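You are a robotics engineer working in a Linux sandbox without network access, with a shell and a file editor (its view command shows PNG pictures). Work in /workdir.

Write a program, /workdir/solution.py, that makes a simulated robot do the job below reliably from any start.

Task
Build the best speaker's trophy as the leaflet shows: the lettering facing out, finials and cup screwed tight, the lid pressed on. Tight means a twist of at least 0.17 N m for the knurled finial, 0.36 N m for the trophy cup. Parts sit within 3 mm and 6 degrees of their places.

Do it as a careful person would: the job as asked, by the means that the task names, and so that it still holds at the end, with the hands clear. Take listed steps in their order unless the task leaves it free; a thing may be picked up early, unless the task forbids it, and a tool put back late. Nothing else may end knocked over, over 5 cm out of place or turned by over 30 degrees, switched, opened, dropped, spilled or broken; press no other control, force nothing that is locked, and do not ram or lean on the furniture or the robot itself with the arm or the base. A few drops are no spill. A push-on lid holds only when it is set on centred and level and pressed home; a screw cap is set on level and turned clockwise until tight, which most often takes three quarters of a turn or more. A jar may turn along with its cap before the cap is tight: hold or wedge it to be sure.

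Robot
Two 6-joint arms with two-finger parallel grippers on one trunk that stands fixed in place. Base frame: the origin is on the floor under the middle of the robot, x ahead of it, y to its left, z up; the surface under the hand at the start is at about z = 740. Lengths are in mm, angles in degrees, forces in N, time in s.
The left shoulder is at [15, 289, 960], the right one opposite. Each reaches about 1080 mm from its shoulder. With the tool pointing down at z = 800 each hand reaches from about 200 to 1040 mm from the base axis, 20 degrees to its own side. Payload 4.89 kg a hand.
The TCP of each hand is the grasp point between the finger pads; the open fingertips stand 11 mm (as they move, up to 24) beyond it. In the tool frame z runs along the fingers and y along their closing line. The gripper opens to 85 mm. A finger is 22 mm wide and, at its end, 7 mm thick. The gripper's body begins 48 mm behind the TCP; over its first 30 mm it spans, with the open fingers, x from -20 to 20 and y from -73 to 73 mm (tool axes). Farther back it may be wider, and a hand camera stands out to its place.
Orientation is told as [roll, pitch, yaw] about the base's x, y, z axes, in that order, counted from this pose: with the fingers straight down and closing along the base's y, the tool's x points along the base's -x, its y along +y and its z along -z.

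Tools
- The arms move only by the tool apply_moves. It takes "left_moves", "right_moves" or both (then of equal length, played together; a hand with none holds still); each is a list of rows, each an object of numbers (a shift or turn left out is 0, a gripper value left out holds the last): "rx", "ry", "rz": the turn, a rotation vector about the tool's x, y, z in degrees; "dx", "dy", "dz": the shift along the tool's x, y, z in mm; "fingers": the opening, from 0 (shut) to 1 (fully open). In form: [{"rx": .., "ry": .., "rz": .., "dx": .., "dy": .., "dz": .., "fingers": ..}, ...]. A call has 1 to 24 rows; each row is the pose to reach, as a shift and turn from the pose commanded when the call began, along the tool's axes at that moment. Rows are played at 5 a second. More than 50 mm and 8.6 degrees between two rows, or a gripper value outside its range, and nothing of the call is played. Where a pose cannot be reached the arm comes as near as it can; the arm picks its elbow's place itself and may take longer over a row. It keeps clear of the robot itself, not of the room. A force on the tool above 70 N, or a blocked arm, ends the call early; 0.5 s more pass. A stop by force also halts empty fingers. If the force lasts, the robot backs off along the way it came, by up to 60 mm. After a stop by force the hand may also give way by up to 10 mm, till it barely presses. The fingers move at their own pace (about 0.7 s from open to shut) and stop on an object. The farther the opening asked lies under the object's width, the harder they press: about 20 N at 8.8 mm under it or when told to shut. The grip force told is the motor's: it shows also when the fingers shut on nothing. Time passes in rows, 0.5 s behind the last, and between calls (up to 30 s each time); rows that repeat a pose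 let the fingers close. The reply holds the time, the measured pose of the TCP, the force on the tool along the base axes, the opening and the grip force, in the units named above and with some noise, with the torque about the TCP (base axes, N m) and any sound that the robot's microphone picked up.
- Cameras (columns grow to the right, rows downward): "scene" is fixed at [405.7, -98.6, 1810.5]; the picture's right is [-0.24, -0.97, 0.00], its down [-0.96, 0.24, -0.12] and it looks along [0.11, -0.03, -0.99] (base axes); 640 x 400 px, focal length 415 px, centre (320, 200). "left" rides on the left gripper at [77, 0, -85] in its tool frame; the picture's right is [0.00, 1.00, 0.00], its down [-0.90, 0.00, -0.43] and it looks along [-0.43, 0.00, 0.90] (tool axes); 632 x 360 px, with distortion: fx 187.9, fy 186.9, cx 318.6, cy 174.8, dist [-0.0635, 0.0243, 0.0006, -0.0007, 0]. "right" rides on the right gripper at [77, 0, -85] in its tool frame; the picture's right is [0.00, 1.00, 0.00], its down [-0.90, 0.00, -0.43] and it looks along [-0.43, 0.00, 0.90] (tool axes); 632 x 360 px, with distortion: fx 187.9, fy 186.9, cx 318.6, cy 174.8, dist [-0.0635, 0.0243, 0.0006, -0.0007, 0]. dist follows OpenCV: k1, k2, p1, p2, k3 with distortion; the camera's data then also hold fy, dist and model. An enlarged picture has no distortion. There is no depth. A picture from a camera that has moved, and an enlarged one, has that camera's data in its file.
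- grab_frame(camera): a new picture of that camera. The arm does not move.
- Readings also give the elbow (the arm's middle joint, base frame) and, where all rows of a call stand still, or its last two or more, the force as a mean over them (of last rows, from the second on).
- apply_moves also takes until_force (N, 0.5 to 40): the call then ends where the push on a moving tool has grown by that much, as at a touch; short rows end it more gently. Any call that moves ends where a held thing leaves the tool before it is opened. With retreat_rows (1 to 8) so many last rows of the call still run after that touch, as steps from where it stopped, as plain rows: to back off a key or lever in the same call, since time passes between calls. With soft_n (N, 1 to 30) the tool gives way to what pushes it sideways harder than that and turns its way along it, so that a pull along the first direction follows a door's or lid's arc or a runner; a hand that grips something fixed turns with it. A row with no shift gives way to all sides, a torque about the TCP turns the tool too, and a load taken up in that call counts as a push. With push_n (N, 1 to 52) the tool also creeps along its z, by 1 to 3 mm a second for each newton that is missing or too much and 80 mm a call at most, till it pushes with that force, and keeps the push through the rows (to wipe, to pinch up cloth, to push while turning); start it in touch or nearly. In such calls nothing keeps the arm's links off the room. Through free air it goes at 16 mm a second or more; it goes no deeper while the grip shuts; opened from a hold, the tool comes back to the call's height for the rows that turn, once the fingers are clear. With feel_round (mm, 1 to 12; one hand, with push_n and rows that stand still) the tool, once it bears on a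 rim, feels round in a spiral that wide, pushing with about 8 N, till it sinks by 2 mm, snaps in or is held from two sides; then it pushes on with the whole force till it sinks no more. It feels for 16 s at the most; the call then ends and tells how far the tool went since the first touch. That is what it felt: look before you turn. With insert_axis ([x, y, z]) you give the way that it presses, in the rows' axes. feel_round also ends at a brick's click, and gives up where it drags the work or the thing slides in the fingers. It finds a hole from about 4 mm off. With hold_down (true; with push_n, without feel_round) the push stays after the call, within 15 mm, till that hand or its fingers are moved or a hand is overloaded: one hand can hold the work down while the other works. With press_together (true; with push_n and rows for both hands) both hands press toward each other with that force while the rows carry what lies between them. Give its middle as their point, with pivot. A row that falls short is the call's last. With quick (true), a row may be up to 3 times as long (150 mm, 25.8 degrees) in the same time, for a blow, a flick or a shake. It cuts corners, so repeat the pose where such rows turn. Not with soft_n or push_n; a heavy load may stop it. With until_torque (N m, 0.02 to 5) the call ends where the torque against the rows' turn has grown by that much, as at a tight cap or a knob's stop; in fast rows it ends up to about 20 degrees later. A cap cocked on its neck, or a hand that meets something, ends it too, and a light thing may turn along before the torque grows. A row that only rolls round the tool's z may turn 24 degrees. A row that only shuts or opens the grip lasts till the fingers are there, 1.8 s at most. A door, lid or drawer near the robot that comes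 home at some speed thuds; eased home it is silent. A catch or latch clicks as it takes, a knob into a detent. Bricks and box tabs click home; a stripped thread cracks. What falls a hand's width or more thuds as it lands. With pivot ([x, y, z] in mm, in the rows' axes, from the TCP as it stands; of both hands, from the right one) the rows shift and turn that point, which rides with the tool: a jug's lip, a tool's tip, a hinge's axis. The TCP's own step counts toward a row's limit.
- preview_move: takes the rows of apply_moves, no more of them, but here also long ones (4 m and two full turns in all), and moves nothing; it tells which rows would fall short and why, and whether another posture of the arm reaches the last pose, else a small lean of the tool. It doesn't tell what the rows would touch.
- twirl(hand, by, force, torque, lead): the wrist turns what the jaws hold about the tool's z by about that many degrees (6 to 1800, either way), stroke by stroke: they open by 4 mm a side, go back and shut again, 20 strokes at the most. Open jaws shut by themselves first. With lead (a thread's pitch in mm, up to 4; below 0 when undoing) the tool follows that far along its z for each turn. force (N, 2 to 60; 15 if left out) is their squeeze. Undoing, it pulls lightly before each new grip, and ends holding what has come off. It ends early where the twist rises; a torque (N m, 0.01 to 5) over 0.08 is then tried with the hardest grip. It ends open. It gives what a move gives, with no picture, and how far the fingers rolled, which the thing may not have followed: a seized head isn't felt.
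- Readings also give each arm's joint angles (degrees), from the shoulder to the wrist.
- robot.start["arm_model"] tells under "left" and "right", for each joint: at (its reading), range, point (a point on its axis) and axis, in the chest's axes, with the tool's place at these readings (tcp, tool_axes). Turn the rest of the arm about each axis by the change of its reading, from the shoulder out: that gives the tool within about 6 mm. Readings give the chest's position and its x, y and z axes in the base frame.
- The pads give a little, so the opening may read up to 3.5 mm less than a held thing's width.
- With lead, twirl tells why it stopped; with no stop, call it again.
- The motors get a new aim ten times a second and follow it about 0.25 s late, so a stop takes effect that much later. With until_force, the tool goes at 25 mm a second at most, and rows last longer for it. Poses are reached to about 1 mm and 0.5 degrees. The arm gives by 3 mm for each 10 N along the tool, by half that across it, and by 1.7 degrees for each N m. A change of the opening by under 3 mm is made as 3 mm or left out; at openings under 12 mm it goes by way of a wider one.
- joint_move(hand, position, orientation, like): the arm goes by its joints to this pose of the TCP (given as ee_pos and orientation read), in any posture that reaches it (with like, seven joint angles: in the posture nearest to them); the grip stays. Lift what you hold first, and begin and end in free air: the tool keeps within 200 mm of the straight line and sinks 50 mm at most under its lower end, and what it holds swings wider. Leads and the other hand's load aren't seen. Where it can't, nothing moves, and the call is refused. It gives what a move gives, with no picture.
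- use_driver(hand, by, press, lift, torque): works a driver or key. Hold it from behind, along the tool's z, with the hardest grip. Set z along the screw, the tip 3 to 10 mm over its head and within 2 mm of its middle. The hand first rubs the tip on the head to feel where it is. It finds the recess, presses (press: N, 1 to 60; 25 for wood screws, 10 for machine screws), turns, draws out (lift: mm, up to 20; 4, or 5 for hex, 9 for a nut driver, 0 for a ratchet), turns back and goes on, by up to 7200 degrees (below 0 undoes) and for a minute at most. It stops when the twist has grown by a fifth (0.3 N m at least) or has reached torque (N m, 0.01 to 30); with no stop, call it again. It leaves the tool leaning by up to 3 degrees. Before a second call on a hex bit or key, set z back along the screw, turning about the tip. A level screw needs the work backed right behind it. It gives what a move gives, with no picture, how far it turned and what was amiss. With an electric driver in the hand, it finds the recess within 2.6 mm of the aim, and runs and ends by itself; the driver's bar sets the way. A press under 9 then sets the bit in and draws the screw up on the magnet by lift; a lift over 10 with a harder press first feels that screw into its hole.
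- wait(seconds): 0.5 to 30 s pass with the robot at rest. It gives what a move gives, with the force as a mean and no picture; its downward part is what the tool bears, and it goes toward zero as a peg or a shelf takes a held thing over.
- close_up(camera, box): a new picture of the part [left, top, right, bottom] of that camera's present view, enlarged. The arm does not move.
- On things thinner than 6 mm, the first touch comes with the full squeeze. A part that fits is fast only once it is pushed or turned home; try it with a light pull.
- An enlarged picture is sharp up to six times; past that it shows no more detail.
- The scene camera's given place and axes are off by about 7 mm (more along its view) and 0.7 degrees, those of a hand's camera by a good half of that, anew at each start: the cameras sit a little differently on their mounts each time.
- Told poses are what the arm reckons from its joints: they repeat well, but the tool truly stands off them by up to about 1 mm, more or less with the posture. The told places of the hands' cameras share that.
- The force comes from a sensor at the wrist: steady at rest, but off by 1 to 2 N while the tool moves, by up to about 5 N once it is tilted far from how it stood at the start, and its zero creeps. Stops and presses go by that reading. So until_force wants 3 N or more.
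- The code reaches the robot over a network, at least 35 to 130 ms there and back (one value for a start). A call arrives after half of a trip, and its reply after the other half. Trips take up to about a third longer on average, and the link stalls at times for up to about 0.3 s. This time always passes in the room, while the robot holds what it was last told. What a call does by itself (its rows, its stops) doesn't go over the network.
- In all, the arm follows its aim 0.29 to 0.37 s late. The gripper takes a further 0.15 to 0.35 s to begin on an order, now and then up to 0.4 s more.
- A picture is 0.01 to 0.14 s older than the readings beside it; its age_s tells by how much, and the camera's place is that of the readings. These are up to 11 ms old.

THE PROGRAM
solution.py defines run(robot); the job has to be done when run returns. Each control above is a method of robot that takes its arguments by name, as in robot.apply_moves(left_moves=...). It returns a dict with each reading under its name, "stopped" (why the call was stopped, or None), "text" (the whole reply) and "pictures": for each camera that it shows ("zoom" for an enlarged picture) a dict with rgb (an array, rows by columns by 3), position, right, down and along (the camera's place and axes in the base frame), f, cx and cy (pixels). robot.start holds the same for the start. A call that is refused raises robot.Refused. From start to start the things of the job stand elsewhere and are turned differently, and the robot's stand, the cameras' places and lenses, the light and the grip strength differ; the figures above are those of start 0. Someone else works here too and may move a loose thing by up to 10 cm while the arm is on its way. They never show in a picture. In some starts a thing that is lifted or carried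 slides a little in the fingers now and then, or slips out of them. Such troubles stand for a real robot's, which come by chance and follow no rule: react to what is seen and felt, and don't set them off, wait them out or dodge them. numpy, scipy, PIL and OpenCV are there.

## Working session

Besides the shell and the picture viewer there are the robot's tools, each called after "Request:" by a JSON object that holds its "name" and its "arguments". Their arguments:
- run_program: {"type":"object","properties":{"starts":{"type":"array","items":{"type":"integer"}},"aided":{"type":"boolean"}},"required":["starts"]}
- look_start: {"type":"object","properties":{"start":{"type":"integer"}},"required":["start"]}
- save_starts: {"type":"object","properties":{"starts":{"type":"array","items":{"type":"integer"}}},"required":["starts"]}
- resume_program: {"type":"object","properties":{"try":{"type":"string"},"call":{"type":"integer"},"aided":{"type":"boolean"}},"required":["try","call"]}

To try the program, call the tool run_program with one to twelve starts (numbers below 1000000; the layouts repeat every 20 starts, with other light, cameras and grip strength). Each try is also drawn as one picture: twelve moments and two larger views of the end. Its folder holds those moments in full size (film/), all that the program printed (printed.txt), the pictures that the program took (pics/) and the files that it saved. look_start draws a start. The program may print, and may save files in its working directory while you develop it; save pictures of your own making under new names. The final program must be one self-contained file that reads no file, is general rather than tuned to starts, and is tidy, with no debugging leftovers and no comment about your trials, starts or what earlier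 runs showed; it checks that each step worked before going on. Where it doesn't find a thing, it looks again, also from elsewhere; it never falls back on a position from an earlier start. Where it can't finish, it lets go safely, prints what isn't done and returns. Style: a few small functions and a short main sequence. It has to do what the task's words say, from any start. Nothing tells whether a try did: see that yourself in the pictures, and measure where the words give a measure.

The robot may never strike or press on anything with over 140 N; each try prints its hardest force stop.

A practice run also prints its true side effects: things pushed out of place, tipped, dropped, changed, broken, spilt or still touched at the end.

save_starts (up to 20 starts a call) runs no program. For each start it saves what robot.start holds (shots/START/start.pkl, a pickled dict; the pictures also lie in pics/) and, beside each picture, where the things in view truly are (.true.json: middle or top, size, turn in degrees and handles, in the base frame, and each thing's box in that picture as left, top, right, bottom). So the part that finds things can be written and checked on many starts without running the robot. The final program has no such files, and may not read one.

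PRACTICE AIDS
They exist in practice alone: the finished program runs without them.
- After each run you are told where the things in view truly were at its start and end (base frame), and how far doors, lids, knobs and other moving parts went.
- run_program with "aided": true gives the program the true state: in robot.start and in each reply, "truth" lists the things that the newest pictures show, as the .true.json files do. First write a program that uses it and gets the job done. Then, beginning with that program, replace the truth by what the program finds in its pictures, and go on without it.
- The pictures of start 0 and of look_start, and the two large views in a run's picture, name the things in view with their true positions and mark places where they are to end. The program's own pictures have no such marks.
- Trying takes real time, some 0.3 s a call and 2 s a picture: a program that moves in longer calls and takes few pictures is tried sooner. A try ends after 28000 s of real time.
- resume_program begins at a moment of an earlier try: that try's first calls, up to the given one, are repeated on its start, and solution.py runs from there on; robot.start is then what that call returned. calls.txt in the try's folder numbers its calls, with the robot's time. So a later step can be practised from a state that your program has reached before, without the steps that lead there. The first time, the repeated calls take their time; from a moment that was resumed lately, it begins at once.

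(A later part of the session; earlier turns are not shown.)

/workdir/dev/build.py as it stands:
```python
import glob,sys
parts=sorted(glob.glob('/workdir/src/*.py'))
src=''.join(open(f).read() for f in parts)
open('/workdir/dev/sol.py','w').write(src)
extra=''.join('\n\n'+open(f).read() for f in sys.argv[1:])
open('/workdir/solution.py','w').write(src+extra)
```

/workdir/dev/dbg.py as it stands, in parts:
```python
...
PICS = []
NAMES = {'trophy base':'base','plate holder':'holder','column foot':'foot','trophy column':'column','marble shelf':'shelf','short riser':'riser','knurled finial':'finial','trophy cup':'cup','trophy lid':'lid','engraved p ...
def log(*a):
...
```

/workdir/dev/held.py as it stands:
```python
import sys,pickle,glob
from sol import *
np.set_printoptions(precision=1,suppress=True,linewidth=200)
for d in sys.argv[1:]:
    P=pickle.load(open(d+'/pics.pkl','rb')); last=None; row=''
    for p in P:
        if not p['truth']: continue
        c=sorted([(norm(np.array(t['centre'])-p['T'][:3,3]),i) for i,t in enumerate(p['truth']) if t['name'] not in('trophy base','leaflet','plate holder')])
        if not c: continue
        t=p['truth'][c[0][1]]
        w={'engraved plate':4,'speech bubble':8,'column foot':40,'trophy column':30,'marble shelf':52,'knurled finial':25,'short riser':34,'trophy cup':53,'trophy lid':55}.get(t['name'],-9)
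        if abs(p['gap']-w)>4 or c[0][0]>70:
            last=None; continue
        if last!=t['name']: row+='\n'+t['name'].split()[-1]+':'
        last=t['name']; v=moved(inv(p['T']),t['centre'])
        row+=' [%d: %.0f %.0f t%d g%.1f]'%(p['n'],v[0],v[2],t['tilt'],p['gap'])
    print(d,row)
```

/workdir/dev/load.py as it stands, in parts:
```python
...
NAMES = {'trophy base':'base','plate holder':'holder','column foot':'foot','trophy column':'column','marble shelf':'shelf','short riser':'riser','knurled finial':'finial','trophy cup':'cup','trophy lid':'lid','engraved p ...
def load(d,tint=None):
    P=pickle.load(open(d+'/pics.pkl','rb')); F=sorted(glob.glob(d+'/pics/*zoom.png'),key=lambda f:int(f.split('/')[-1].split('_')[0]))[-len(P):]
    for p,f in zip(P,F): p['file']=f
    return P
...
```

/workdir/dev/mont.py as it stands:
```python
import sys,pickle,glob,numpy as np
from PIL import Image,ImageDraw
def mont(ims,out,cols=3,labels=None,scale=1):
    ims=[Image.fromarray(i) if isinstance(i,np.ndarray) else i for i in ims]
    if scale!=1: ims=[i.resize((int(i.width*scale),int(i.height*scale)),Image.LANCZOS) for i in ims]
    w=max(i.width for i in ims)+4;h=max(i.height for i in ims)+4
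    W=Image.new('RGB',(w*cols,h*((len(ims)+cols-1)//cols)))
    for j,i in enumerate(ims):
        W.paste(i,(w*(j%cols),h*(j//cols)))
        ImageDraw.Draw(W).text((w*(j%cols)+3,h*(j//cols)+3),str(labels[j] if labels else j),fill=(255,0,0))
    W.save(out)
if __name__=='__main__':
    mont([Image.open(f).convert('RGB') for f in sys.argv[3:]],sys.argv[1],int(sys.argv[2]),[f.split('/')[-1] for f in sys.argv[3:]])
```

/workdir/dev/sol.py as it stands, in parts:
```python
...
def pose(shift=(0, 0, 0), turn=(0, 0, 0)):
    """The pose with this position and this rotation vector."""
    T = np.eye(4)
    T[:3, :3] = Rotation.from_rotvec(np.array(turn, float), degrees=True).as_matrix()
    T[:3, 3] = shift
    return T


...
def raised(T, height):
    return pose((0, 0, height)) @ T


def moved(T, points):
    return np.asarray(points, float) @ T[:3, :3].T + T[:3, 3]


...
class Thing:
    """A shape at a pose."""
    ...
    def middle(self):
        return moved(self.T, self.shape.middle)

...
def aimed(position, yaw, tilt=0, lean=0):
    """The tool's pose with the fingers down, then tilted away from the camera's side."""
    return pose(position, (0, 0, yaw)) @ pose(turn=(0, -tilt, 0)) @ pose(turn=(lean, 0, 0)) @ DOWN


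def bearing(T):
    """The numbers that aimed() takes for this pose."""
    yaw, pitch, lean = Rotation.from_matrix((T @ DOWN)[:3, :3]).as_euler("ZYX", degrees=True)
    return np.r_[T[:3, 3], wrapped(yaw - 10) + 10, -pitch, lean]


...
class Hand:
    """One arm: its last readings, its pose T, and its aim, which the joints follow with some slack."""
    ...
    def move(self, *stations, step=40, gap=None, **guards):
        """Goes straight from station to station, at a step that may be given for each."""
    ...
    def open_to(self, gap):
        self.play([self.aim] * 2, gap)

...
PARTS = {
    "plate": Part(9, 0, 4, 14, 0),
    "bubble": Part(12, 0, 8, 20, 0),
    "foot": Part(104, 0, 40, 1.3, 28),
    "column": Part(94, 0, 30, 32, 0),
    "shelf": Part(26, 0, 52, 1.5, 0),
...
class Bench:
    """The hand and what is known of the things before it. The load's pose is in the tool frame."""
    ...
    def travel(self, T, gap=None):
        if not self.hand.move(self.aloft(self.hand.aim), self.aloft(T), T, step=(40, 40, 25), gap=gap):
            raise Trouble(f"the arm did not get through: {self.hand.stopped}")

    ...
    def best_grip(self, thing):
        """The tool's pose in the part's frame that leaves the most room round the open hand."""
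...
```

```bash
cd /workdir && sed -n '/===== plate/,/TROUBLE/p' runs/012_start38/log.txt | cut -c1-170; cd dev; python held.py ../runs/012_start{38,39,41,34,40} | cut -c1-330
```

```text
===== plate (0, -33, 31)
t81.5 move 627.7 -24.9 929.7 -5.6 15.0 0.1 g85.2/0 F -0.3 0.5 0.8 Q -0.09 -0.02 0.01 j31 
  # 12 sight plate 0.83 d [-0.5 -1.2 -0. ] yaw 0.5
  # print_contrast 0.61
t88.1 move 725.0 -35.5 827.7 85.0 0.2 0.1 g26.4/0 F 0.1 -0.4 0.4 Q 0.07 0.02 0.00 j-65 
  # 13 sight plate 0.88 d [ 0.4  0.1 -0. ] yaw -0.1
t91.7 move 725.3 -35.2 782.1 85.0 0.2 0.2 g26.4/0 F 0.1 0.0 0.7 Q 0.00 0.01 0.00 j-65 
t93.4 open_ 725.3 -35.2 782.2 85.0 0.2 0.1 g4.1/37 F 0.5 -0.3 0.6 Q 0.06 0.04 0.00 j-65 
t95.0 move 725.1 -35.2 802.2 85.0 0.2 0.2 g4.1/36 F 0.2 -0.3 -1.1 Q 0.05 0.02 -0.01 j-65 
  # 14 still plate 0.79 d [ 0.   1.5 -0. ] yaw 0.9
  # 14 slid plate 0.76 d [-0.   0.4  0.2] yaw -0.0
  # pick 
t101.0 move 593.3 -93.2 938.7 -42.6 0.1 0.1 g4.1/37 F 0.1 0.1 -0.4 Q 0.00 0.02 0.00 j62 
t102.8 move 573.4 -101.9 938.5 -61.6 0.1 0.1 g4.1/37 F 0.2 -0.1 -0.3 Q 0.03 0.03 0.00 j81 
  # 15 still plate 0.31 d [ 0. -0.  0.] yaw -0.0
  # 15 slid plate 0.52 d [  0.   -0.  -30.4] yaw -0.0
  # 16 sight base 0.90 d [-0.3 -0.5 -0. ] yaw 0.1
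t105.5 move 573.5 -102.5 873.4 -61.6 0.1 0.1 g4.1/37 F 0.0 -0.2 0.4 Q 0.05 0.01 0.01 j80 
  # 17 still plate 0.44 d [ 0. -0. -0.] yaw -0.0
  # 17 slid plate 0.41 d [ 0.  -0.  -5.3] yaw -0.0
  # 18 sight base 0.91 d [ 0.2 -0.2 -0. ] yaw 0.0
t110.2 move 573.5 -102.5 839.7 -61.6 0.1 0.1 g4.1/36 F -0.1 0.0 0.0 Q 0.00 0.00 0.02 j80 
  # lower -0.2
  # put 
t111.8 open_ 573.5 -102.5 839.7 -61.6 0.1 0.1 g18.0/0 F -0.1 0.0 0.4 Q 0.00 -0.01 0.02 j80 
t113.5 move 573.8 -102.3 889.8 -61.6 0.1 0.1 g18.0/0 F 0.2 -0.5 -0.4 Q 0.06 0.02 -0.01 j80 
  # 19 check plate 0.35 d [-0.8 -0.3  0. ] yaw 0.0
t117.2 move 631.3 -21.4 953.2 -125.2 14.9 0.0 g18.0/0 F 0.1 -1.0 0.0 Q 0.15 0.01 -0.03 j152 
  # 20 check plate 0.05 d [ 0.1 -0.4  0. ] yaw -0.1
t119.8 move 576.5 -3.3 953.8 -90.7 14.8 -0.1 g18.0/0 F 1.4 -0.6 0.5 Q 0.11 0.19 -0.03 j123 
  # 21 check plate 0.12 d [ 1.7  1.3 -0. ] yaw 0.0
t125.7 move 627.5 -103.7 953.8 62.1 14.9 0.3 g18.0/0 F -0.8 1.0 0.2 Q -0.15 -0.11 -0.04 j-48 
t129.4 move 655.6 -158.4 953.7 145.1 14.9 -0.1 g18.0/0 F -1.2 0.6 -0.5 Q -0.05 -0.13 -0.02 j-138 
  # 22 check plate 0.12 d [ 1.4  0.4 -0. ] yaw 0.8
  # TROUBLE in check the plate is not seen in its place
../runs/012_start38 
plate: [14: -1 21 t0 g4.1] [15: -1 22 t0 g4.1] [16: -0 22 t0 g4.1] [17: -1 21 t0 g4.1] [18: -1 21 t0 g4.1]
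../runs/012_start39 
plate: [14: 1 22 t0 g4.1] [15: -0 22 t0 g4.1] [16: -0 22 t0 g4.1] [17: -0 21 t0 g4.1] [18: -0 21 t0 g4.1]
bubble: [22: 1 18 t0 g7.9] [23: 1 18 t0 g7.9] [24: 1 18 t0 g7.9] [25: 1 18 t0 g7.9] [26: 1 18 t0 g7.9]
foot: [29: -6 21 t0 g38.9] [30: -5 21 t1 g38.9] [31: -6 21 t1 g38.9] [32: -5 22 t0 g38.9] [33: -5 22 t0 g38.9]
foot: [36: -6 21 t0 g40.1] [37: -6 21 t1 g40.1] [38: -6 21 t1 g40.1] [39: -6 21 t0 g40.1] [40: -6 21 t0 g40.1] [41: -6 21 t0 g40.1] [42: -6 21 t0 g40.1] [43: -6 21 t0 g40.1] [44: -6 21 t0 g40.1]
column: [47: 0 23 t0 g29.3] [48: -0 22 t0 g29.3] [49: -0 22 t0 g29.3] [50: 0 22 t0 g29.3] [51: 0 22 t0 g29.3]
column: [62: 0 22 t0 g29.5] [63: 1 23 t0 g29.5] [64: 1 23 t0 g29.5] [65: 1 23 t0 g29.5] [66: 1 23 t0 g29.5] [67: 0 22 t1 g29.5] [68: 0 22 t1 g29.5] [69: 1 22 t1 g29.5] [70: 1 22 t1 g29.5] [71: 0 22 t1 g29.5] [72: 1 22 t1 g29.5] [73: 1 22 t1 g29.5] [74: 1 22 t1 g29.5] [75: 0 22 t1 g29.5]
column: [82: -0 22 t0 g29.3] [83: -1 22 t0 g29.3] [84: -1 22 t0 g29.3] [85: -0 23 t0 g29.3] [86: -0 23 t0 g29.3] [87: -0 23 t1 g29.3] [88: -0 23 t1 g29.3] [89: 0 22 t1 g29.3] [90: 0 22 t1 g29.3] [91: -0 22 t0 g29.3] [92: -0 22 t0 g29.3] [93: -0 22 t0 g29.3] [94: -0 22 t0 g29.3] [95: -1 22 t1 g28.8]
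column: [102: -1 23 t0 g29.5] [103: -0 23 t0 g29.5] [104: -0 22 t0 g29.5] [105: -1 23 t0 g29.5] [106: -1 23 t0 g29.5] [107: -0 22 t0 g29.3] [108: -0 22 t0 g29.3] [109: -1 23 t0 g29.3] [110: -1 23 t0 g29.3] [111: -1 22 t0 g29.3] [112: -1 22 t0 g29.3] [113: -1 22 t0 g29.3] [114: -1 22 t0 g29.3] [115: -0 22 t0 g29.3]
column: [122: -0 22 t0 g29.3] [123: 1 21 t0 g29.3] [124: -0 21 t0 g29.3] [125: 1 22 t0 g29.3] [126: 1 22 t0 g29.3] [127: 0 22 t1 g29.3] [128: 0 22 t1 g29.3] [129: 1 21 t1 g29.3] [130: 1 21 t1 g29.3] [131: 0 21 t1 g29.3] [132: 0 21 t1 g29.3] [133: 0 22 t1 g29.3] [134: 0 22 t1 g29.3] [135: -0 22 t1 g28.8]
../runs/012_start41 
plate: [14: 1 21 t0 g3.9] [15: 1 22 t0 g3.9] [16: 1 22 t0 g3.9] [17: 1 22 t0 g3.9] [18: 1 22 t0 g3.9]
bubble: [22: 1 17 t0 g8.1] [23: 0 18 t0 g8.1] [24: 0 18 t0 g8.1] [25: 1 18 t0 g8.1] [26: 1 18 t0 g8.1]
foot: [29: -6 22 t0 g39.5] [30: -6 21 t1 g39.5] [31: -6 21 t1 g39.5] [32: -6 22 t0 g39.5] [33: -6 22 t0 g39.5] [34: -6 21 t0 g39.5] [35: -6 21 t0 g39.5] [36: -6 21 t0 g39.5] [37: -6 21 t0 g39.5]
foot: [40: -7 21 t0 g38.7] [41: -6 21 t0 g38.7] [42: -6 21 t0 g38.7] [43: -6 21 t0 g38.7] [44: -6 21 t0 g38.7]
column: [47: -1 22 t0 g29.9] [48: -0 21 t0 g29.9] [49: -0 21 t0 g29.9] [50: -1 22 t0 g29.9] [51: -1 22 t0 g29.9]
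column: [54: 0 23 t0 g29.9] [55: -0 22 t0 g29.9] [56: -0 22 t0 g29.9] [57: -0 23 t0 g29.9] [58: -0 23 t0 g29.9]
shelf: [61: -1 -1 t0 g52.0] [62: -0 -1 t1 g52.0] [63: -0 -1 t1 g52.0] [64: -0 -0 t1 g52.0] [65: -0 -0 t1 g52.0]
finial: [68: -1 15 t0 g24.4] [69: -1 15 t1 g24.4] [70: -1 15 t1 g24.4] [71: -1 15 t1 g24.4] [72: -1 15 t1 g24.4]
finial: [75: 0 16 t0 g24.4] [76: 0 16 t1 g24.4] [77: 0 16 t1 g24.4] [78: 0 16 t1 g24.4] [79: 0 16 t1 g24.4]
riser: [82: 1 16 t0 g33.5] [83: 0 16 t0 g33.5] [84: 0 16 t0 g33.5] [85: 0 16 t0 g33.5] [86: 0 16 t0 g33.5]
cup: [89: 1 21 t0 g52.5] [90: 1 21 t1 g52.5] [91: 1 21 t1 g52.5] [92: 1 21 t1 g52.5] [93: 1 21 t1 g52.5]
../runs/012_start34 
plate: [14: -0 22 t0 g4.1] [15: -0 21 t0 g4.1] [16: -0 21 t0 g4.1] [17: -0 21 t0 g4.1] [18: -0 21 t0 g4.1]
bubble: [22: 1 18 t0 g8.1] [23: 1 18 t0 g8.1] [24: 1 18 t0 g8.1] [25: -0 18 t0 g8.1] [26: -0 18 t0 g8.1]
foot: [29: -5 21 t0 g39.1] [30: -6 21 t0 g39.1] [31: -6 21 t0 g39.1] [32: -6 22 t0 g39.1] [33: -5 21 t0 g39.1]
foot: [36: -6 22 t0 g38.9] [37: -5 21 t0 g38.9] [38: -5 21 t0 g38.9] [39: -6 22 t0 g38.9] [40: -6 22 t0 g38.9]
column: [43: 1 21 t0 g29.9] [44: 0 22 t0 g29.9] [45: 0 22 t0 g29.9] [46: 0 22 t0 g29.9] [47: 0 22 t0 g29.9]
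column: [50: -0 22 t0 g29.6] [51: 0 22 t0 g29.6] [52: 0 22 t0 g29.6] [53: -0 22 t0 g29.6] [54: -0 22 t0 g29.6]
shelf: [57: 0 0 t0 g51.9] [58: 0 -0 t0 g51.9] [59: 0 -0 t0 g51.9] [60: 1 0 t0 g51.9] [61: 1 0 t0 g51.9]
finial: [64: -0 16 t0 g24.9] [65: -0 15 t0 g24.9] [66: -0 15 t0 g24.9] [67: -1 16 t0 g24.9] [68: -1 16 t0 g24.9]
finial: [71: 0 16 t1 g24.1] [72: -0 16 t0 g24.1] [73: -0 16 t0 g24.1] [74: -1 16 t0 g24.1] [75: 0 16 t0 g24.1]
riser: [78: -1 16 t0 g32.8] [79: -1 16 t0 g32.8] [80: -1 16 t0 g32.8] [81: -1 16 t0 g32.8] [82: -1 16 t0 g32.8]
cup: [85: -1 22 t0 g52.8] [86: -1 23 t0 g52.8] [87: -1 23 t0 g52.8] [88: -1 23 t0 g52.8] [89: -1 23 t0 g52.8]
../runs/012_start40 
plate: [14: 2 22 t0 g4.1] [15: 2 22 t0 g4.1] [16: 2 22 t0 g4.1] [17: 2 22 t0 g4.1] [18: 2 22 t0 g4.1]
bubble: [22: 2 18 t0 g8.0] [23: 2 17 t0 g8.0] [24: 2 17 t0 g8.0] [25: 1 17 t0 g8.0] [26: 1 17 t0 g8.0]
foot: [29: -5 23 t0 g40.0] [30: -5 22 t0 g40.0] [31: -5 22 t0 g40.0] [32: -5 22 t0 g40.0] [33: -5 22 t0 g40.0]
foot: [36: -4 22 t0 g39.6] [37: -5 22 t0 g39.6] [38: -5 22 t0 g39.6] [39: -5 22 t0 g39.6] [40: -5 22 t0 g39.6]
column: [43: 2 23 t0 g30.0] [44: 2 23 t0 g30.0] [45: 2 23 t0 g30.0] [46: 2 23 t0 g30.0] [47: 2 23 t0 g30.0]
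column: [50: 2 22 t0 g30.0] [51: 2 22 t0 g30.0] [52: 2 22 t0 g30.0] [53: 2 22 t0 g30.0] [54: 2 22 t0 g30.0]
shelf: [57: 1 -0 t0 g51.9] [58: 1 -0 t0 g51.9] [59: 1 -0 t0 g51.9] [60: 1 -0 t0 g51.9] [61: 1 -0 t0 g51.9] [62: 1 -1 t0 g51.9] [63: 1 -1 t0 g51.9] [64: 1 -2 t0 g51.9] [65: 1 -2 t0 g51.9] [66: 1 -2 t0 g51.9] [67: 1 -2 t0 g51.9] [68: 2 -2 t5 g51.9] [69: 1 -2 t20 g51.9] [70: 1 -2 t5 g51.9] [71: 1 -2 t5 g51.9] [72: 1 -2 t20 g51.9] [
shelf: [80: 1 0 t0 g51.9] [81: -0 0 t0 g51.9] [82: -0 0 t0 g51.9] [83: -0 0 t0 g51.9] [84: -0 0 t0 g51.9]
finial: [87: 1 16 t0 g23.9] [88: 1 15 t0 g23.9] [89: 1 15 t0 g23.9] [90: -0 16 t0 g23.9] [91: -0 16 t0 g23.9]
finial: [94: 1 16 t0 g23.9] [95: -0 17 t1 g23.9] [96: -0 17 t1 g23.9] [97: -1 17 t1 g23.9] [98: -1 17 t1 g23.9]
riser: [101: 0 15 t0 g33.6] [102: 0 16 t1 g33.6] [103: 0 16 t1 g33.6] [104: 1 15 t0 g33.6] [105: 1 15 t0 g33.6]
cup: [108: 0 21 t1 g52.4] [109: -0 21 t1 g52.4] [110: -0 21 t1 g52.4] [111: 0 21 t1 g52.4] [112: 0 21 t1 g52.4]
```

```bash
cd /workdir && sed -n '/===== foot (55/,$p' runs/012_start39/log.txt | grep -E '#|=====|!!' | sed -E 's/ +/ /g' | cut -c1-170 | head -75; d=runs/012_start39; python dev/mont.py tmp/m.png 3 $d/n049_sight* $d/n051_sight* $d/n052_check* $d/n053_check* $d/n054_check* $d/n064_sight*
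```

```text
===== foot (55, 12, 28)
 # 35 sight foot 0.91 d [ 0.3 -0.5 0. ] yaw -0.4
 # 36 still foot 0.85 d [0.5 0.2 0. ] yaw 0.0
 # 36 slid foot 0.84 d [ 0.5 0.2 -0. ] yaw -0.0
 # pick 
 # 37 still foot 0.74 d [-0. -0. -0.] yaw -0.0
 # 37 slid foot 0.72 d [-0. -0. -3.1] yaw 0.0
 # 38 sight trophy 0.86 d [ 0.3 -0. 0. ] yaw 0.0
 # 39 still foot 0.47 d [-0. -0. -0.] yaw -0.0
 # 39 slid foot 0.51 d [-0.2 -0. -5.3] yaw -0.0
 # 40 sight trophy 0.85 d [ 0. -0.3 0. ] yaw 0.0
t220.0 move 465.9 -15.9 896.8 62.0 -28.3 0.1 g40.1/45 F 0.9 -0.2 0.9 Q 0.10 0.13 -0.06 j-23 !! stopped in row 10 TOUCH
t230.1 lower 464.9 -15.7 816.9 62.0 -28.3 0.1 g40.1/45 F 1.3 -0.4 1.1 Q 0.11 0.11 -0.05 j-23 !! the right tool went since the first touch: [-0.8, 0.1, -66.7]
 # lower 22.1
 # 41 still foot 0.72 d [-0. -0. -0.] yaw -0.0
 # 41 slid foot 0.79 d [-0.4 -0. -2.4] yaw 0.0
 # 42 sight trophy 0.87 d [-0.3 -0. 0. ] yaw -0.0
 # 43 still foot 0.52 d [ 0. -0. 0.] yaw -0.0
 # 43 slid foot 0.58 d [ 0.9 -0. -1.7] yaw -0.0
 # 44 sight trophy 0.83 d [0.4 0.2 0. ] yaw 0.0
 # lower 0.4
 # put 
 # 45 check foot 0.94 d [-0.3 -0.9 0. ] yaw 0.0
 # check 
===== column (-55, 12, 38)
 # 46 sight column 0.90 d [ 0.1 -1.3 -0. ] yaw -3.2
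 # 47 still column 0.70 d [-0.6 -0.2 -0. ] yaw -0.0
 # 47 slid column 0.77 d [ 1.9 0.1 -2.2] yaw 0.0
 # pick 
 # 48 still column 0.65 d [-0. -0. -0.] yaw 0.0
 # 48 slid column 0.69 d [-0.2 -0. -0.4] yaw -0.0
 # 49 sight trophy 0.71 d [-0.7 -0.2 -0. ] yaw 0.2
 # 50 still column 0.64 d [-0. -0. 0.] yaw 0.0
 # 50 slid column 0.68 d [-0.7 -0. 0.4] yaw -0.0
 # 51 sight trophy 0.71 d [ 0.2 0.3 -0. ] yaw 0.0
t279.0 move 410.5 -117.4 872.5 17.1 0.1 -0.0 g29.3/45 F 1.6 1.0 -0.8 Q -0.07 0.00 -0.01 j7 !! stopped in row 24 TOUCH
t297.2 lower 410.1 -120.1 834.1 17.1 -0.9 -0.3 g29.3/45 F 0.0 0.0 1.5 Q -0.02 -0.04 -0.01 j7 !! the right tool went since the first touch: [-0.5, -2.9, 0.0] | stopped in 
 # lower -2.2
 # put 
 # 52 check column 0.88 d [-1.2 -3.8 -0. ] yaw -0.1
 # 53 check column 0.86 d [-1.6 -3.5 -0. ] yaw 0.1
 # 54 check column 0.90 d [-0.9 -3.5 0. ] yaw -0.2
 # 55 check column 0.98 d [-1. -3.4 -0. ] yaw -0.0
 # TROUBLE in check the column is not seen in its place
 # scores she0.85* lid0.82* cup0.79* hol0.69* col0.68* ris0.60* fin0.56* bas0.48* fin0.41* col0.33 fin0.31
 # survey base(445,-75) shelf(642,224) lid(653,-388) cup(523,-321) holder(689,-162) column(569,-91) riser(288,-276) finial(574,-180) finial(566,-440)
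 # 61 sight column 0.82 d [ 0.7 -1.6 -0. ] yaw -3.5
 # 62 still column 0.59 d [ 0.2 0.1 -0. ] yaw -0.0
 # 62 slid column 0.70 d [ 0.9 -0.1 -1.7] yaw 0.0
 # pick 
 # 63 still column 0.64 d [-0. 0. -0.] yaw -0.0
 # 63 slid column 0.65 d [-0.4 -0. 0.2] yaw -0.0
 # 64 sight trophy 0.63 d [ 0.1 -1.2 -0. ] yaw 0.2
 # 65 still column 0.61 d [-0. -0. -0.] yaw -0.0
 # 65 slid column 0.64 d [-0.3 -0. 0. ] yaw -0.0
 # 66 sight trophy 0.62 d [ 0.1 -0.1 -0. ] yaw 0.0
t392.9 move 410.3 -120.1 902.1 18.8 -0.2 -0.3 g29.5/45 F 0.5 0.4 0.9 Q -0.01 0.03 0.01 j5 !! stopped in row 18 TOUCH
t410.2 lower 403.0 -116.2 903.0 18.6 0.1 -1.0 g29.5/45 F 3.6 -11.7 9.0 Q -0.54 -0.28 -0.04 j6 !! the right tool went since the first touch: [-7.2, 3.8, 0.8]
 # lower 67.2
 # 67 still column 0.69 d [-0. -0. -0.] yaw 0.0
 # 67 slid column 0.71 d [ 0.7 -0. -0.8] yaw -0.0
 # 68 sight trophy 0.66 d [-8. 4.4 0. ] yaw -2.2
 # 69 still column 0.65 d [-0. -0. -0.] yaw 0.0
 # 69 slid column 0.68 d [ 0.6 -0. -0.9] yaw 0.0
 # 70 sight trophy 0.65 d [ 0.3 0. -0. ] yaw 0.0
t425.2 move 400.7 -114.9 902.0 16.7 -0.1 0.1 g29.5/45 F 0.6 0.3 1.2 Q -0.03 -0.07 0.01 j8 !! stopped in row 18 TOUCH
t442.5 lower 394.4 -113.0 902.2 16.3 -0.7 -0.7 g29.5/45 F -0.8 0.8 7.7 Q 0.02 0.06 -0.01 j9 !! the right tool went since the first touch: [-5.9, 1.8, 0.1]
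 # lower 66.4
 # 71 still column 0.64 d [ 0. -0. 0.] yaw -0.0
 # 71 slid column 0.66 d [ 1.4 0. -1. ] yaw -0.0
 # 72 sight trophy 0.66 d [-5.3 0.4 0. ] yaw -0.9
 # 73 still column 0.63 d [-0. -0. -0.] yaw -0.0
 # 73 slid column 0.67 d [ 0.8 -0. -0.7] yaw -0.0
 # 74 sight trophy 0.63 d [0.1 0.1 0. ] yaw 0.0
t456.8 move 394.6 -113.2 902.0 15.9 -0.4 -0.3 g29.5/45 F 0.7 0.3 0.5 Q -0.02 -0.06 0.00 j10 !! stopped in row 18 TOUCH
```

View /workdir/tmp/m.png

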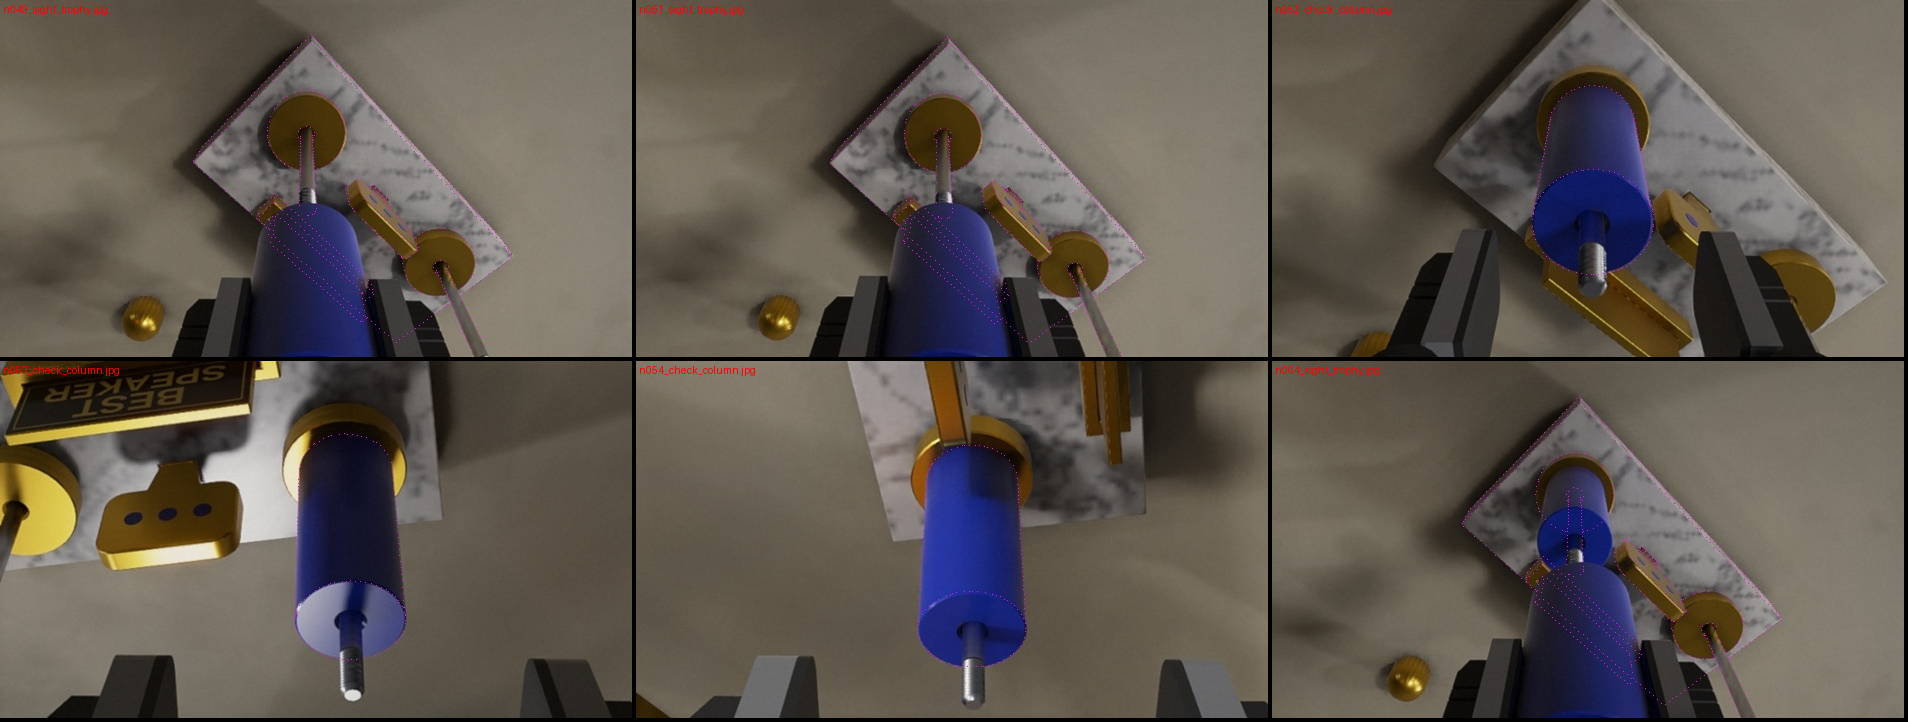

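```bash
cd /workdir && sed -n '/===== shelf/,/TROUBLE/p' runs/012_start40/log.txt | grep -E '#|=====|!!' | sed -E 's/ +/ /g' | cut -c1-230 | head -32; for n in 34 40; do sed -n '/===== cup/,/TROUBLE/p' runs/012_start$n/log.txt | grep -E '#|=====|!!' | sed -E 's/ +/ /g' | cut -c1-200 | tail -13; done; cd dev; python - <<'E'
from load import *
P=load('../runs/012_start41'); last=None
for p in P:
    for t in p['truth']:
        if t['name']=='engraved plate' and (t['centre'][2],t['tilt'])!=last: last=(t['centre'][2],t['tilt']); print(p['n'],t['centre'],t['tilt'])
E
```

```text
===== shelf (0, 12, 106)
 # 56 sight shelf 0.96 d [ 0.5 -0.5 0. ] yaw 0.0
 # 57 still shelf 0.87 d [ 0.9 -0.1 0. ] yaw 0.0
 # 57 slid shelf 0.84 d [ 0. -0.1 0.7] yaw 0.0
 # pick 
 # 58 still shelf 0.92 d [0. 0. 0.] yaw 0.0
 # 58 slid shelf 0.90 d [-0.4 0. 0.7] yaw 0.0
 # 59 sight trophy 0.86 d [-5.5 -5.3 0. ] yaw 0.1
 # 60 still shelf 0.90 d [0. 0. 0.] yaw -0.0
 # 60 slid shelf 0.90 d [-0.6 0. 0.5] yaw -0.0
 # 61 sight trophy 0.78 d [ 1. -5. -0.] yaw 1.0
t310.2 move 639.1 -154.5 894.5 -79.5 -0.2 -0.0 g51.9/35 F 0.6 -0.1 -1.8 Q 0.01 0.09 0.02 j92 !! stopped in row 11 TOUCH
t327.6 lower 638.8 -154.9 893.7 -80.0 -0.1 0.1 g51.9/34 F 1.9 -1.6 3.8 Q 0.04 0.02 -0.01 j92 !! the right tool went since the first touch: [-0.4, -0.7, -0.9]
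 # lower 25.3
 # 62 still shelf 0.89 d [0. 0. 0.] yaw 0.0
 # 62 slid shelf 0.90 d [-0.9 0. 1.3] yaw 0.0
 # 63 sight trophy 0.85 d [-5.4 -5.5 -0. ] yaw 0.6
 # 64 still shelf 0.84 d [ 0. -0. 0.] yaw -0.0
 # 64 slid shelf 0.92 d [-0.8 -0. 1.9] yaw 0.0
 # 65 sight trophy 0.00 d [1.5 0.3 0. ] yaw -0.3
t337.8 move 632.8 -160.7 893.6 -78.5 -0.1 0.1 g51.9/34 F 0.2 -0.1 -2.4 Q 0.05 0.03 0.02 j90 !! stopped in row 10 TOUCH
t355.2 lower 632.7 -161.5 892.6 -79.4 -0.1 0.6 g51.9/35 F 1.8 -1.7 5.8 Q 0.11 -0.07 0.08 j91 !! the right tool went since the first touch: [-0.3, -0.7, -1.0]
 # lower 26.0
 # 66 still shelf 0.88 d [0. 0. 0.] yaw -0.0
 # 66 slid shelf 0.89 d [0.5 0. 0.3] yaw -0.0
 # 67 sight trophy 0.00 d [-6.4 -7.1 0. ] yaw 0.0
 # scores cup0.50*
 # survey base(621,-163) cup(625,-508)
 # TROUBLE in put the shelf did not go into its place
t611.0 move 506.6 -64.4 940.2 -27.1 0.2 -0.2 g52.8/44 F 0.9 -0.3 -0.1 Q 0.04 0.13 -0.03 j52 !! stopped in row 12 TOUCH
t627.0 lower 509.8 -56.2 935.2 -26.9 -0.1 0.1 g52.8/44 F -10.6 2.6 6.1 Q 0.15 0.14 -0.07 j52 !! the right tool went since the first touch: [3.9, 8.1, 0.6]
 # lower 1.3
 # put 
t674.5 turn 513.4 -56.3 932.6 -32.5 0.2 -0.3 g52.8/43 F 1.0 0.2 0.6 Q 0.02 -0.01 -0.39 j58 !! stopped in row 7 the torque grew by the amount asked
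 # wind 1086
t687.1 new 513.3 -56.3 932.8 -38.9 0.2 -0.3 g65.5/0 F 0.1 -0.6 0.0 Q 0.08 0.01 -0.03 j64 !! fingers rolled: 0.0 | strokes: 2 | stopped: the twist at the wrist rose to the torque asked for
 # screw 
 # 90 check cup 0.16 d [ 0.4 -0. -0. ] yaw -0.2
 # 91 check cup 0.22 d [-0.7 0.4 0. ] yaw 0.7
 # 92 check cup 0.16 d [0.5 0.7 0. ] yaw -0.2
 # 93 check cup 0.20 d [-0.2 0.7 0. ] yaw 0.3
 # TROUBLE in check the cup is not seen in its place
t800.5 move 643.3 -144.2 939.0 -70.4 -0.2 -0.2 g52.4/35 F -1.1 -0.2 -0.9 Q 0.03 0.10 0.02 j84 !! stopped in row 13 TOUCH
t818.3 lower 648.6 -142.6 932.9 -69.8 -0.1 -0.5 g52.4/34 F -0.1 -0.1 7.7 Q 0.02 -0.17 -0.05 j83 !! the right tool went since the first touch: [5.1, 1.7, -0.2]
 # lower -1.0
 # put 
t870.3 turn 648.9 -142.9 928.9 -64.0 -0.6 -0.1 g52.4/34 F -2.3 -0.6 0.3 Q -0.06 -0.16 -0.11 j77 !! stopped in row 7 the torque grew by the amount asked
 # wind 1076
t883.5 new 648.7 -143.0 929.1 -77.2 -0.6 -0.1 g65.9/0 F 0.2 -0.1 -0.5 Q 0.03 0.04 0.03 j90 !! fingers rolled: 7.0 | strokes: 2 | stopped: the twist at the wrist rose to the torque asked for
 # screw 
 # 113 check cup 0.35 d [ 2.3 1.1 -0. ] yaw -0.8
 # 114 check cup 0.47 d [3.1 1.6 0. ] yaw -0.3
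 # 115 check cup 0.40 d [2. 1.4 0. ] yaw -0.5
 # 116 check cup 0.39 d [2.2 1.3 0. ] yaw -0.9
 # TROUBLE in check the cup is not seen in its place
0 [677.0, -71.0, 761.0] 0
14 [678.0, -71.0, 781.0] 0
15 [585.0, -98.0, 918.0] 0
17 [585.0, -98.0, 823.0] 0
19 [585.0, -97.0, 792.0] 8
```

```bash
cd /workdir && sed -n '/===== plate/,/===== bubble/p' runs/012_start41/log.txt | cut -c1-190 | tail -17; d=runs/012_start40; e=runs/012_start41; python dev/mont.py tmp/m.png 3 $d/n059_sight* $d/n061_sight* $d/n063_sight* $e/n017_still* $e/n018_sight* $e/n019_check*
```

```text
t105.5 move 584.9 -97.1 939.9 116.4 -0.2 -0.2 g3.9/20 F 0.0 0.5 0.0 Q -0.06 0.02 0.01 j-97 
  # 15 still plate 0.74 d [-0.  0. -0.] yaw -0.0
  # 15 slid plate 0.76 d [ 0.   0.  -3.1] yaw -0.0
  # 16 sight base 0.90 d [-0.1  0.2 -0. ] yaw 0.1
t108.8 move 584.7 -96.8 845.0 116.4 -0.2 -0.2 g3.9/21 F 0.8 0.3 0.1 Q -0.03 0.12 0.00 j-97 
  # 17 still plate 0.73 d [-0.  0. -0.] yaw -0.0
  # 17 slid plate 0.77 d [ 0.   0.  -4.1] yaw 0.0
  # 18 sight base 0.90 d [ 0.3  0.  -0. ] yaw -0.0
t112.6 move 585.0 -97.1 818.5 116.4 -0.3 -0.2 g3.9/20 F 0.4 0.2 0.9 Q -0.06 0.03 0.01 j-97 !! stopped in row 12 TOUCH
t117.2 lower 584.2 -95.1 812.9 116.7 -1.8 0.2 g3.9/20 F 0.6 0.1 1.8 Q -0.04 0.05 0.00 j-97 !! the right tool went since the first touch: [-0.8, 1.7, -5.2] | stopped in row 2 it sank and bear
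  # lower 2.0
  # put 
t119.0 open_ 584.2 -95.1 812.9 116.7 -1.8 0.2 g17.9/0 F 0.0 0.2 0.5 Q -0.04 0.00 0.00 j-97 
t120.8 move 584.6 -94.8 862.4 116.7 -1.8 0.2 g17.9/0 F 0.5 -0.4 -0.4 Q 0.05 0.07 -0.02 j-97 
  # 19 check plate 0.75 d [-0.1  0.4  0. ] yaw 0.1
  # check 
===== bubble (0, 12, 16)
```

View /workdir/tmp/m.png

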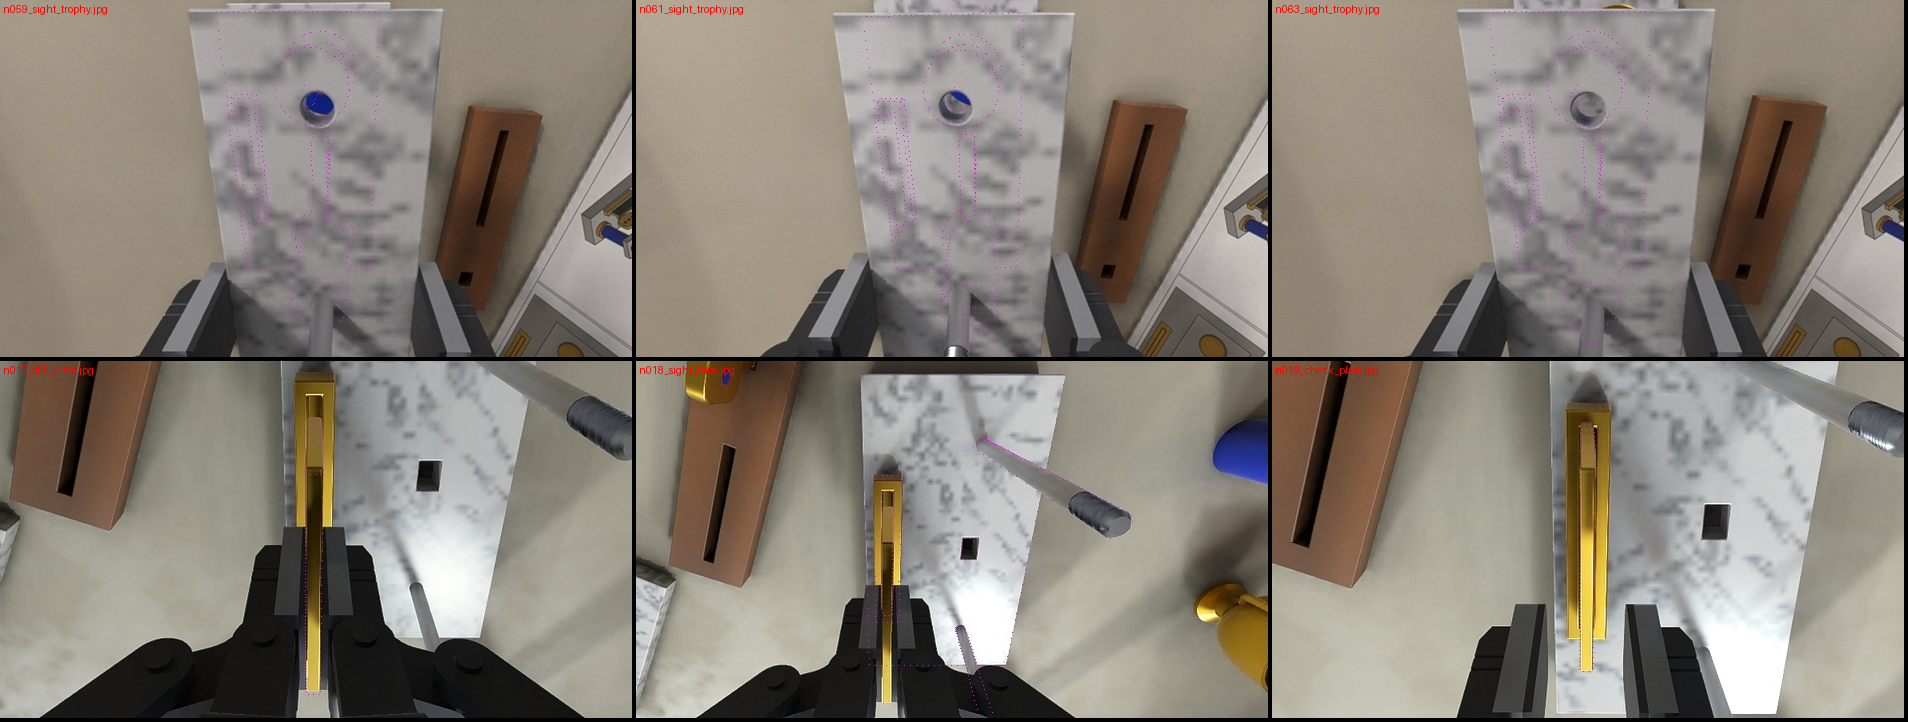

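```bash
cd /workdir/dev && cat > scan.py <<'E'
"""True disturbances in runs: things that moved without the hand, slides in the hand."""
from load import *
W={'plate':4,'bubble':8,'foot':40,'column':30,'shelf':52,'finial':25,'riser':34,'cup':53,'lid':21}
for d in sys.argv[1:]:
    P=pickle.load(open(d+'/pics.pkl','rb')); out=[]; seen=[]; held=None
    for p in P:
        if not p['truth']: continue
        th=[(NAMES[t['name']],np.array(t['centre']),t) for t in p['truth'] if t['name'] in NAMES]
        h=[(n,c,t) for n,c,t in th if n in W and abs(p['gap']-W[n])<4 and norm(c-p['T'][:3,3])<60]
        if h:
            n,c,t=h[0]; v=moved(inv(p['T']),c)
            if held and held[0]==n and (norm(v-held[1])>2.2 or abs(t['tilt']-held[2])>2): out.append('%d:%s slid %s t%d'%(p['n'],n,(v-held[1]).round(),t['tilt']))
            held=(n,v,t['tilt'])
        else: held=None
        for n,c,t in th:
            if c[2]<(790 if n!='base' else 900) and not(h and t is h[0][2]) and (n=='base' or t['foot_top_z'][0]<746):
                ds=[norm(c-k) for m,k in seen if m==n]
                if not ds or min(ds)>6:
                    if p['n']>11: out.append('%d:%s now %s t%d'%(p['n'],n,c.round(),t['tilt']))
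                    seen.append((n,c))
    print(d[-7:],'; '.join(out)[:400])
E
python scan.py ../runs/012_start*; cd ..; for n in $(seq 32 43); do echo -n "$n: "; awk '/=====/{p=$2} /TOUCH/{printf "%s ", p}' runs/012_start$n/log.txt | cut -c1-150; echo; done
```

```text
start32 
start33 15:plate slid [ 2. -1.  0.] t0; 97:foot slid [ 1. -1.  2.] t1; 142:shelf slid [-2.  2. -1.] t0
start34 90:base now [504. -65. 806.] t0
start35 90:cup slid [-2.  2. -0.] t0
start36 62:shelf slid [0. 0. 4.] t1
start37 
start38 19:plate now [642. -55. 742.] t90
start39 67:base now [437. -72. 806.] t0; 75:base now [429. -76. 806.] t0; 91:base now [416. -73. 806.] t0; 95:base now [409. -75. 806.] t0; 107:base now [402. -75. 806.] t0; 115:base now [396. -79. 806.] t0; 135:base now [390. -86. 806.] t0
start40 68:shelf slid [ 0. -0.  0.] t5; 69:shelf slid [-1.  0.  0.] t20; 70:shelf slid [ 0. -0. -0.] t5; 72:shelf slid [-0.  0.  0.] t20; 73:shelf slid [ 0. -1.  0.] t0; 113:base now [ 636. -144.  806.] t0
start41 
start42 
start43 
32: foot foot foot finial riser cup 

33: bubble foot foot foot foot foot foot foot foot foot foot foot foot column shelf finial finial finial finial finial finial 

34: bubble finial finial cup 

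35: foot riser cup 

36: plate foot foot column column shelf finial finial riser cup 

37: bubble 

38: 
39: plate bubble foot column column column column column column column column column column column column column 

40: plate shelf shelf finial finial cup 

41: plate bubble foot column column finial finial 

42: bubble finial finial cup 

43: plate bubble 
```

```bash
cd /workdir/dev && python scan.py ../runs/006_start* ../runs/009_start* 2>&1 | cut -c1-260; for n in 20 21 22 23 24 25 26 27 28 29 30 31; do echo -n "$n: $(tail -1 ../runs/006_start$n/calls.txt | cut -c1-30); "; done; grep -n "did not get\|^t" ../runs/012_start37/log.txt | sed -n '/shelf/,$p' | head -3; sed -n '/===== shelf/,/TROUBLE/p' ../runs/012_start37/log.txt | cut -c1-400; sed -n '/===== foot (55/,/TROUBLE/p' ../runs/012_start43/log.txt | cut -c1-400
```

```text
Traceback (most recent call last):
  File "/workdir/dev/scan.py", line 5, in <module>
    P=pickle.load(open(d+'/pics.pkl','rb')); out=[]; seen=[]; held=None
                  ~~~~^^^^^^^^^^^^^^^^^^^^
FileNotFoundError: [Errno 2] No such file or directory: '../runs/006_start20/pics.pkl'
20: 22 30.6 s close_up; 21: 22 30.6 s close_up; 22: 22 29.9 s close_up; 23: 22 29.4 s close_up; 24: 22 29.9 s close_up; 25: 22 29.5 s close_up; 26: 22 29.5 s close_up; 27: 22 30.7 s close_up; 28: 22 29.1 s close_up; 29: 22 31.1 s close_up; 30: 22 32.0 s close_up; 31: 22 30.2 s close_up; ===== shelf (0, 12, 106)
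t278.6 move 790.7 104.9 929.2 -1.0 0.1 0.1 g74.8/0 F 0.0 -0.8 0.3 Q 0.12 0.00 0.01 j28 
  # TROUBLE in pick the arm did not get through: None
===== foot (55, 12, 28)
t216.8 move 615.7 115.4 930.9 33.4 -27.6 -0.0 g61.9/0 F 0.4 -2.2 -0.2 Q 0.32 0.06 -0.12 j0 
  # TROUBLE in pick the arm did not get through: None
```

```bash
cd /workdir/dev && python - <<'E'
import pickle,json
s=pickle.load(open('../shots/0/start.pkl','rb'))
for side in ('left','right'):
    m=s['arm_model'][side]
    print(side, json.dumps(m)[:1500])
print([k for k in s])
E
cat > x5.py <<'E'
LOG = open('log.txt', 'w')
def log(*a): print(*a, file=LOG, flush=True)
np.set_printoptions(precision=1, suppress=True, linewidth=200)
NAMES = {'trophy base':'base','plate holder':'holder','column foot':'foot','trophy column':'column','marble shelf':'shelf','short riser':'riser','knurled finial':'finial','trophy cup':'cup','trophy lid':'lid','engraved plate':'plate','speech bubble':'bubble'}
def run(robot):
    hand = Hand(robot, 'right'); b = Bench(hand); left = Hand(robot, 'left')
    left.move(aimed((380, 470, 1100), 20)); log('left', left.pan, left.roll, bearing(left.T))
    def truth(cam='scene'):
        return [t for t in robot.grab_frame(camera=cam)['truth'] if t['name'] in NAMES]
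    def things(tr): return [Thing(NAMES[t['name']], pose(t['centre'][:2] + [t['foot_top_z'][0]], (0, 0, t['yaw']))) for t in tr]
    b.things = things(truth()); b.trophy = [t for t in b.things if t.name == 'base'][0]
    todo = [t for n in ('plate', 'bubble', 'column', 'riser', 'finial', 'cup', 'lid', 'foot') for t in b.things if t.name == n and norm(t.middle[:2] - (15, -289)) < 780]
    for th in todo:
        part = PARTS[th.name]
        try:
            grip = b.best_grip(th)
            b.travel(raised(th.T @ grip, 60), part.width + 22)
            near = min([t for t in truth('right') if NAMES[t['name']] == th.name], key=lambda t: norm(t['centre'] - th.middle))
            if norm(near['centre'][:2] - th.middle[:2]) > 4:
                log('MOVED', th.name, th.middle, near); th.T = things([near])[0].T
                b.travel(raised(th.T @ grip, 60))
            T = th.T @ grip
            hand.move(T, step=12); hand.open_to(0)
            gaps = [hand.gap]; ts = []
            for station in (raised(T, 20), raised(T, 150), pose((-60, -60, 150)) @ T, raised(T, 150), raised(T, 25)):
                hand.move(station, step=30); gaps.append(hand.gap)
                if len(gaps) in (4, 6) or hand.gap < 0.6 * part.width:
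                    near = min([t for t in truth('right') if NAMES[t['name']] == th.name], key=lambda t: norm(t['centre'] - hand.T[:3, 3]))
                    ts.append((moved(inv(hand.T), near['centre']) - moved(inv(grip), th.shape.middle), near['tilt']))
                if hand.gap < 0.6 * part.width:
                    log('SLIPPED', th.name, len(gaps), hand.stopped, hand.told[-300:], hand.T[:3, 3], 'from', th.middle, near); break
            log(th.name, 'SLID' if any(norm(d) > 2.5 or t > 2 for d, t in ts) else '', np.array(gaps), ts)
            if hand.gap > 0.6 * part.width: hand.move(T, step=5, until_force=6)
            hand.open_to(part.width + 22); hand.move(raised(hand.aim, 60), step=30)
        except Exception as e:
            log('ERR', th.name, repr(e))
E
cd .. && python dev/build.py dev/x5.py
```

```text
left {"at": [18.98, 10.92, 0.0, 91.23, 102.23, 90.03, 18.97], "range": [[-170.0, 170.0], [-95.0, 112.0], [0.0, 0.0], [2.0, 164.0], [-66.0, 273.0], [-170.0, 170.0], [-175.0, 175.0]], "point": [[60.0, 420.0, 0.0], [15.1, 289.5, 0.0], [15.1, 289.5, 0.0], [133.9, 387.2, 417.3], [496.2, 262.5, 334.8], [454.9, 142.4, 334.8], [549.6, 109.9, 234.9]], "axis": [[0.0, 0.0, -1.0], [0.3253, 0.9456, 0.0], [0.0, 0.0, 0.0], [0.3253, 0.9456, 0.0], [-0.3253, -0.9456, 0.0], [0.9456, -0.3253, 0.0013], [-0.0014, -0.0001, 1.0]], "slides": [false, false, false, false, false, false, false], "tcp": [549.8, 109.9, 92.9], "tool_axes": [[-1.0, 0.0003, -0.0014], [0.0003, 1.0, 0.0001], [0.0014, 0.0001, -1.0]]}
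right {"at": [-10.56, -0.26, 0.0, 101.6, 101.45, 90.14, -10.51], "range": [[-170.0, 170.0], [-95.0, 112.0], [0.0, 0.0], [2.0, 164.0], [-66.0, 273.0], [-170.0, 170.0], [-175.0, 175.0]], "point": [[60.0, -420.0, 0.0], [85.3, -284.3, 0.0], [85.3, -284.3, 0.0], [59.4, -412.8, 425.0], [437.2, -483.2, 347.9], [460.5, -358.3, 347.9], [559.0, -376.9, 248.0]], "axis": [[0.0, 0.0, 1.0], [0.1832, 0.9831, 0.0], [0.0, 0.0, 0.0], [0.1832, 0.9831, 0.0], [-0.1832, -0.9831, 0.0], [-0.9831, 0.1832, -0.0018], [0.0013, -0.0028, -1.0]], "slides": [false, false, false, false, false, false, false], "tcp": [559.1, -377.3, 106.0], "tool_axes": [[-1.0, 0.0008, -0.0013], [0.0008, 1.0, -0.0028], [0.0013, -0.0028, -1.0]]}
['stopped', 'text', 't', 'left_ee_pos', 'left_orientation', 'left_contact_force', 'left_ft_torque', 'left_finger_gap', 'left_gripper_force', 'left_joint angles', 'left_elbow', 'right_ee_pos', 'right_orientation', 'right_contact_force', 'right_ft_torque', 'right_finger_gap', 'right_gripper_force', 'right_joint angles', 'right_elbow', 'chest position', 'chest axes', 'pictures', 'arm_model']
```

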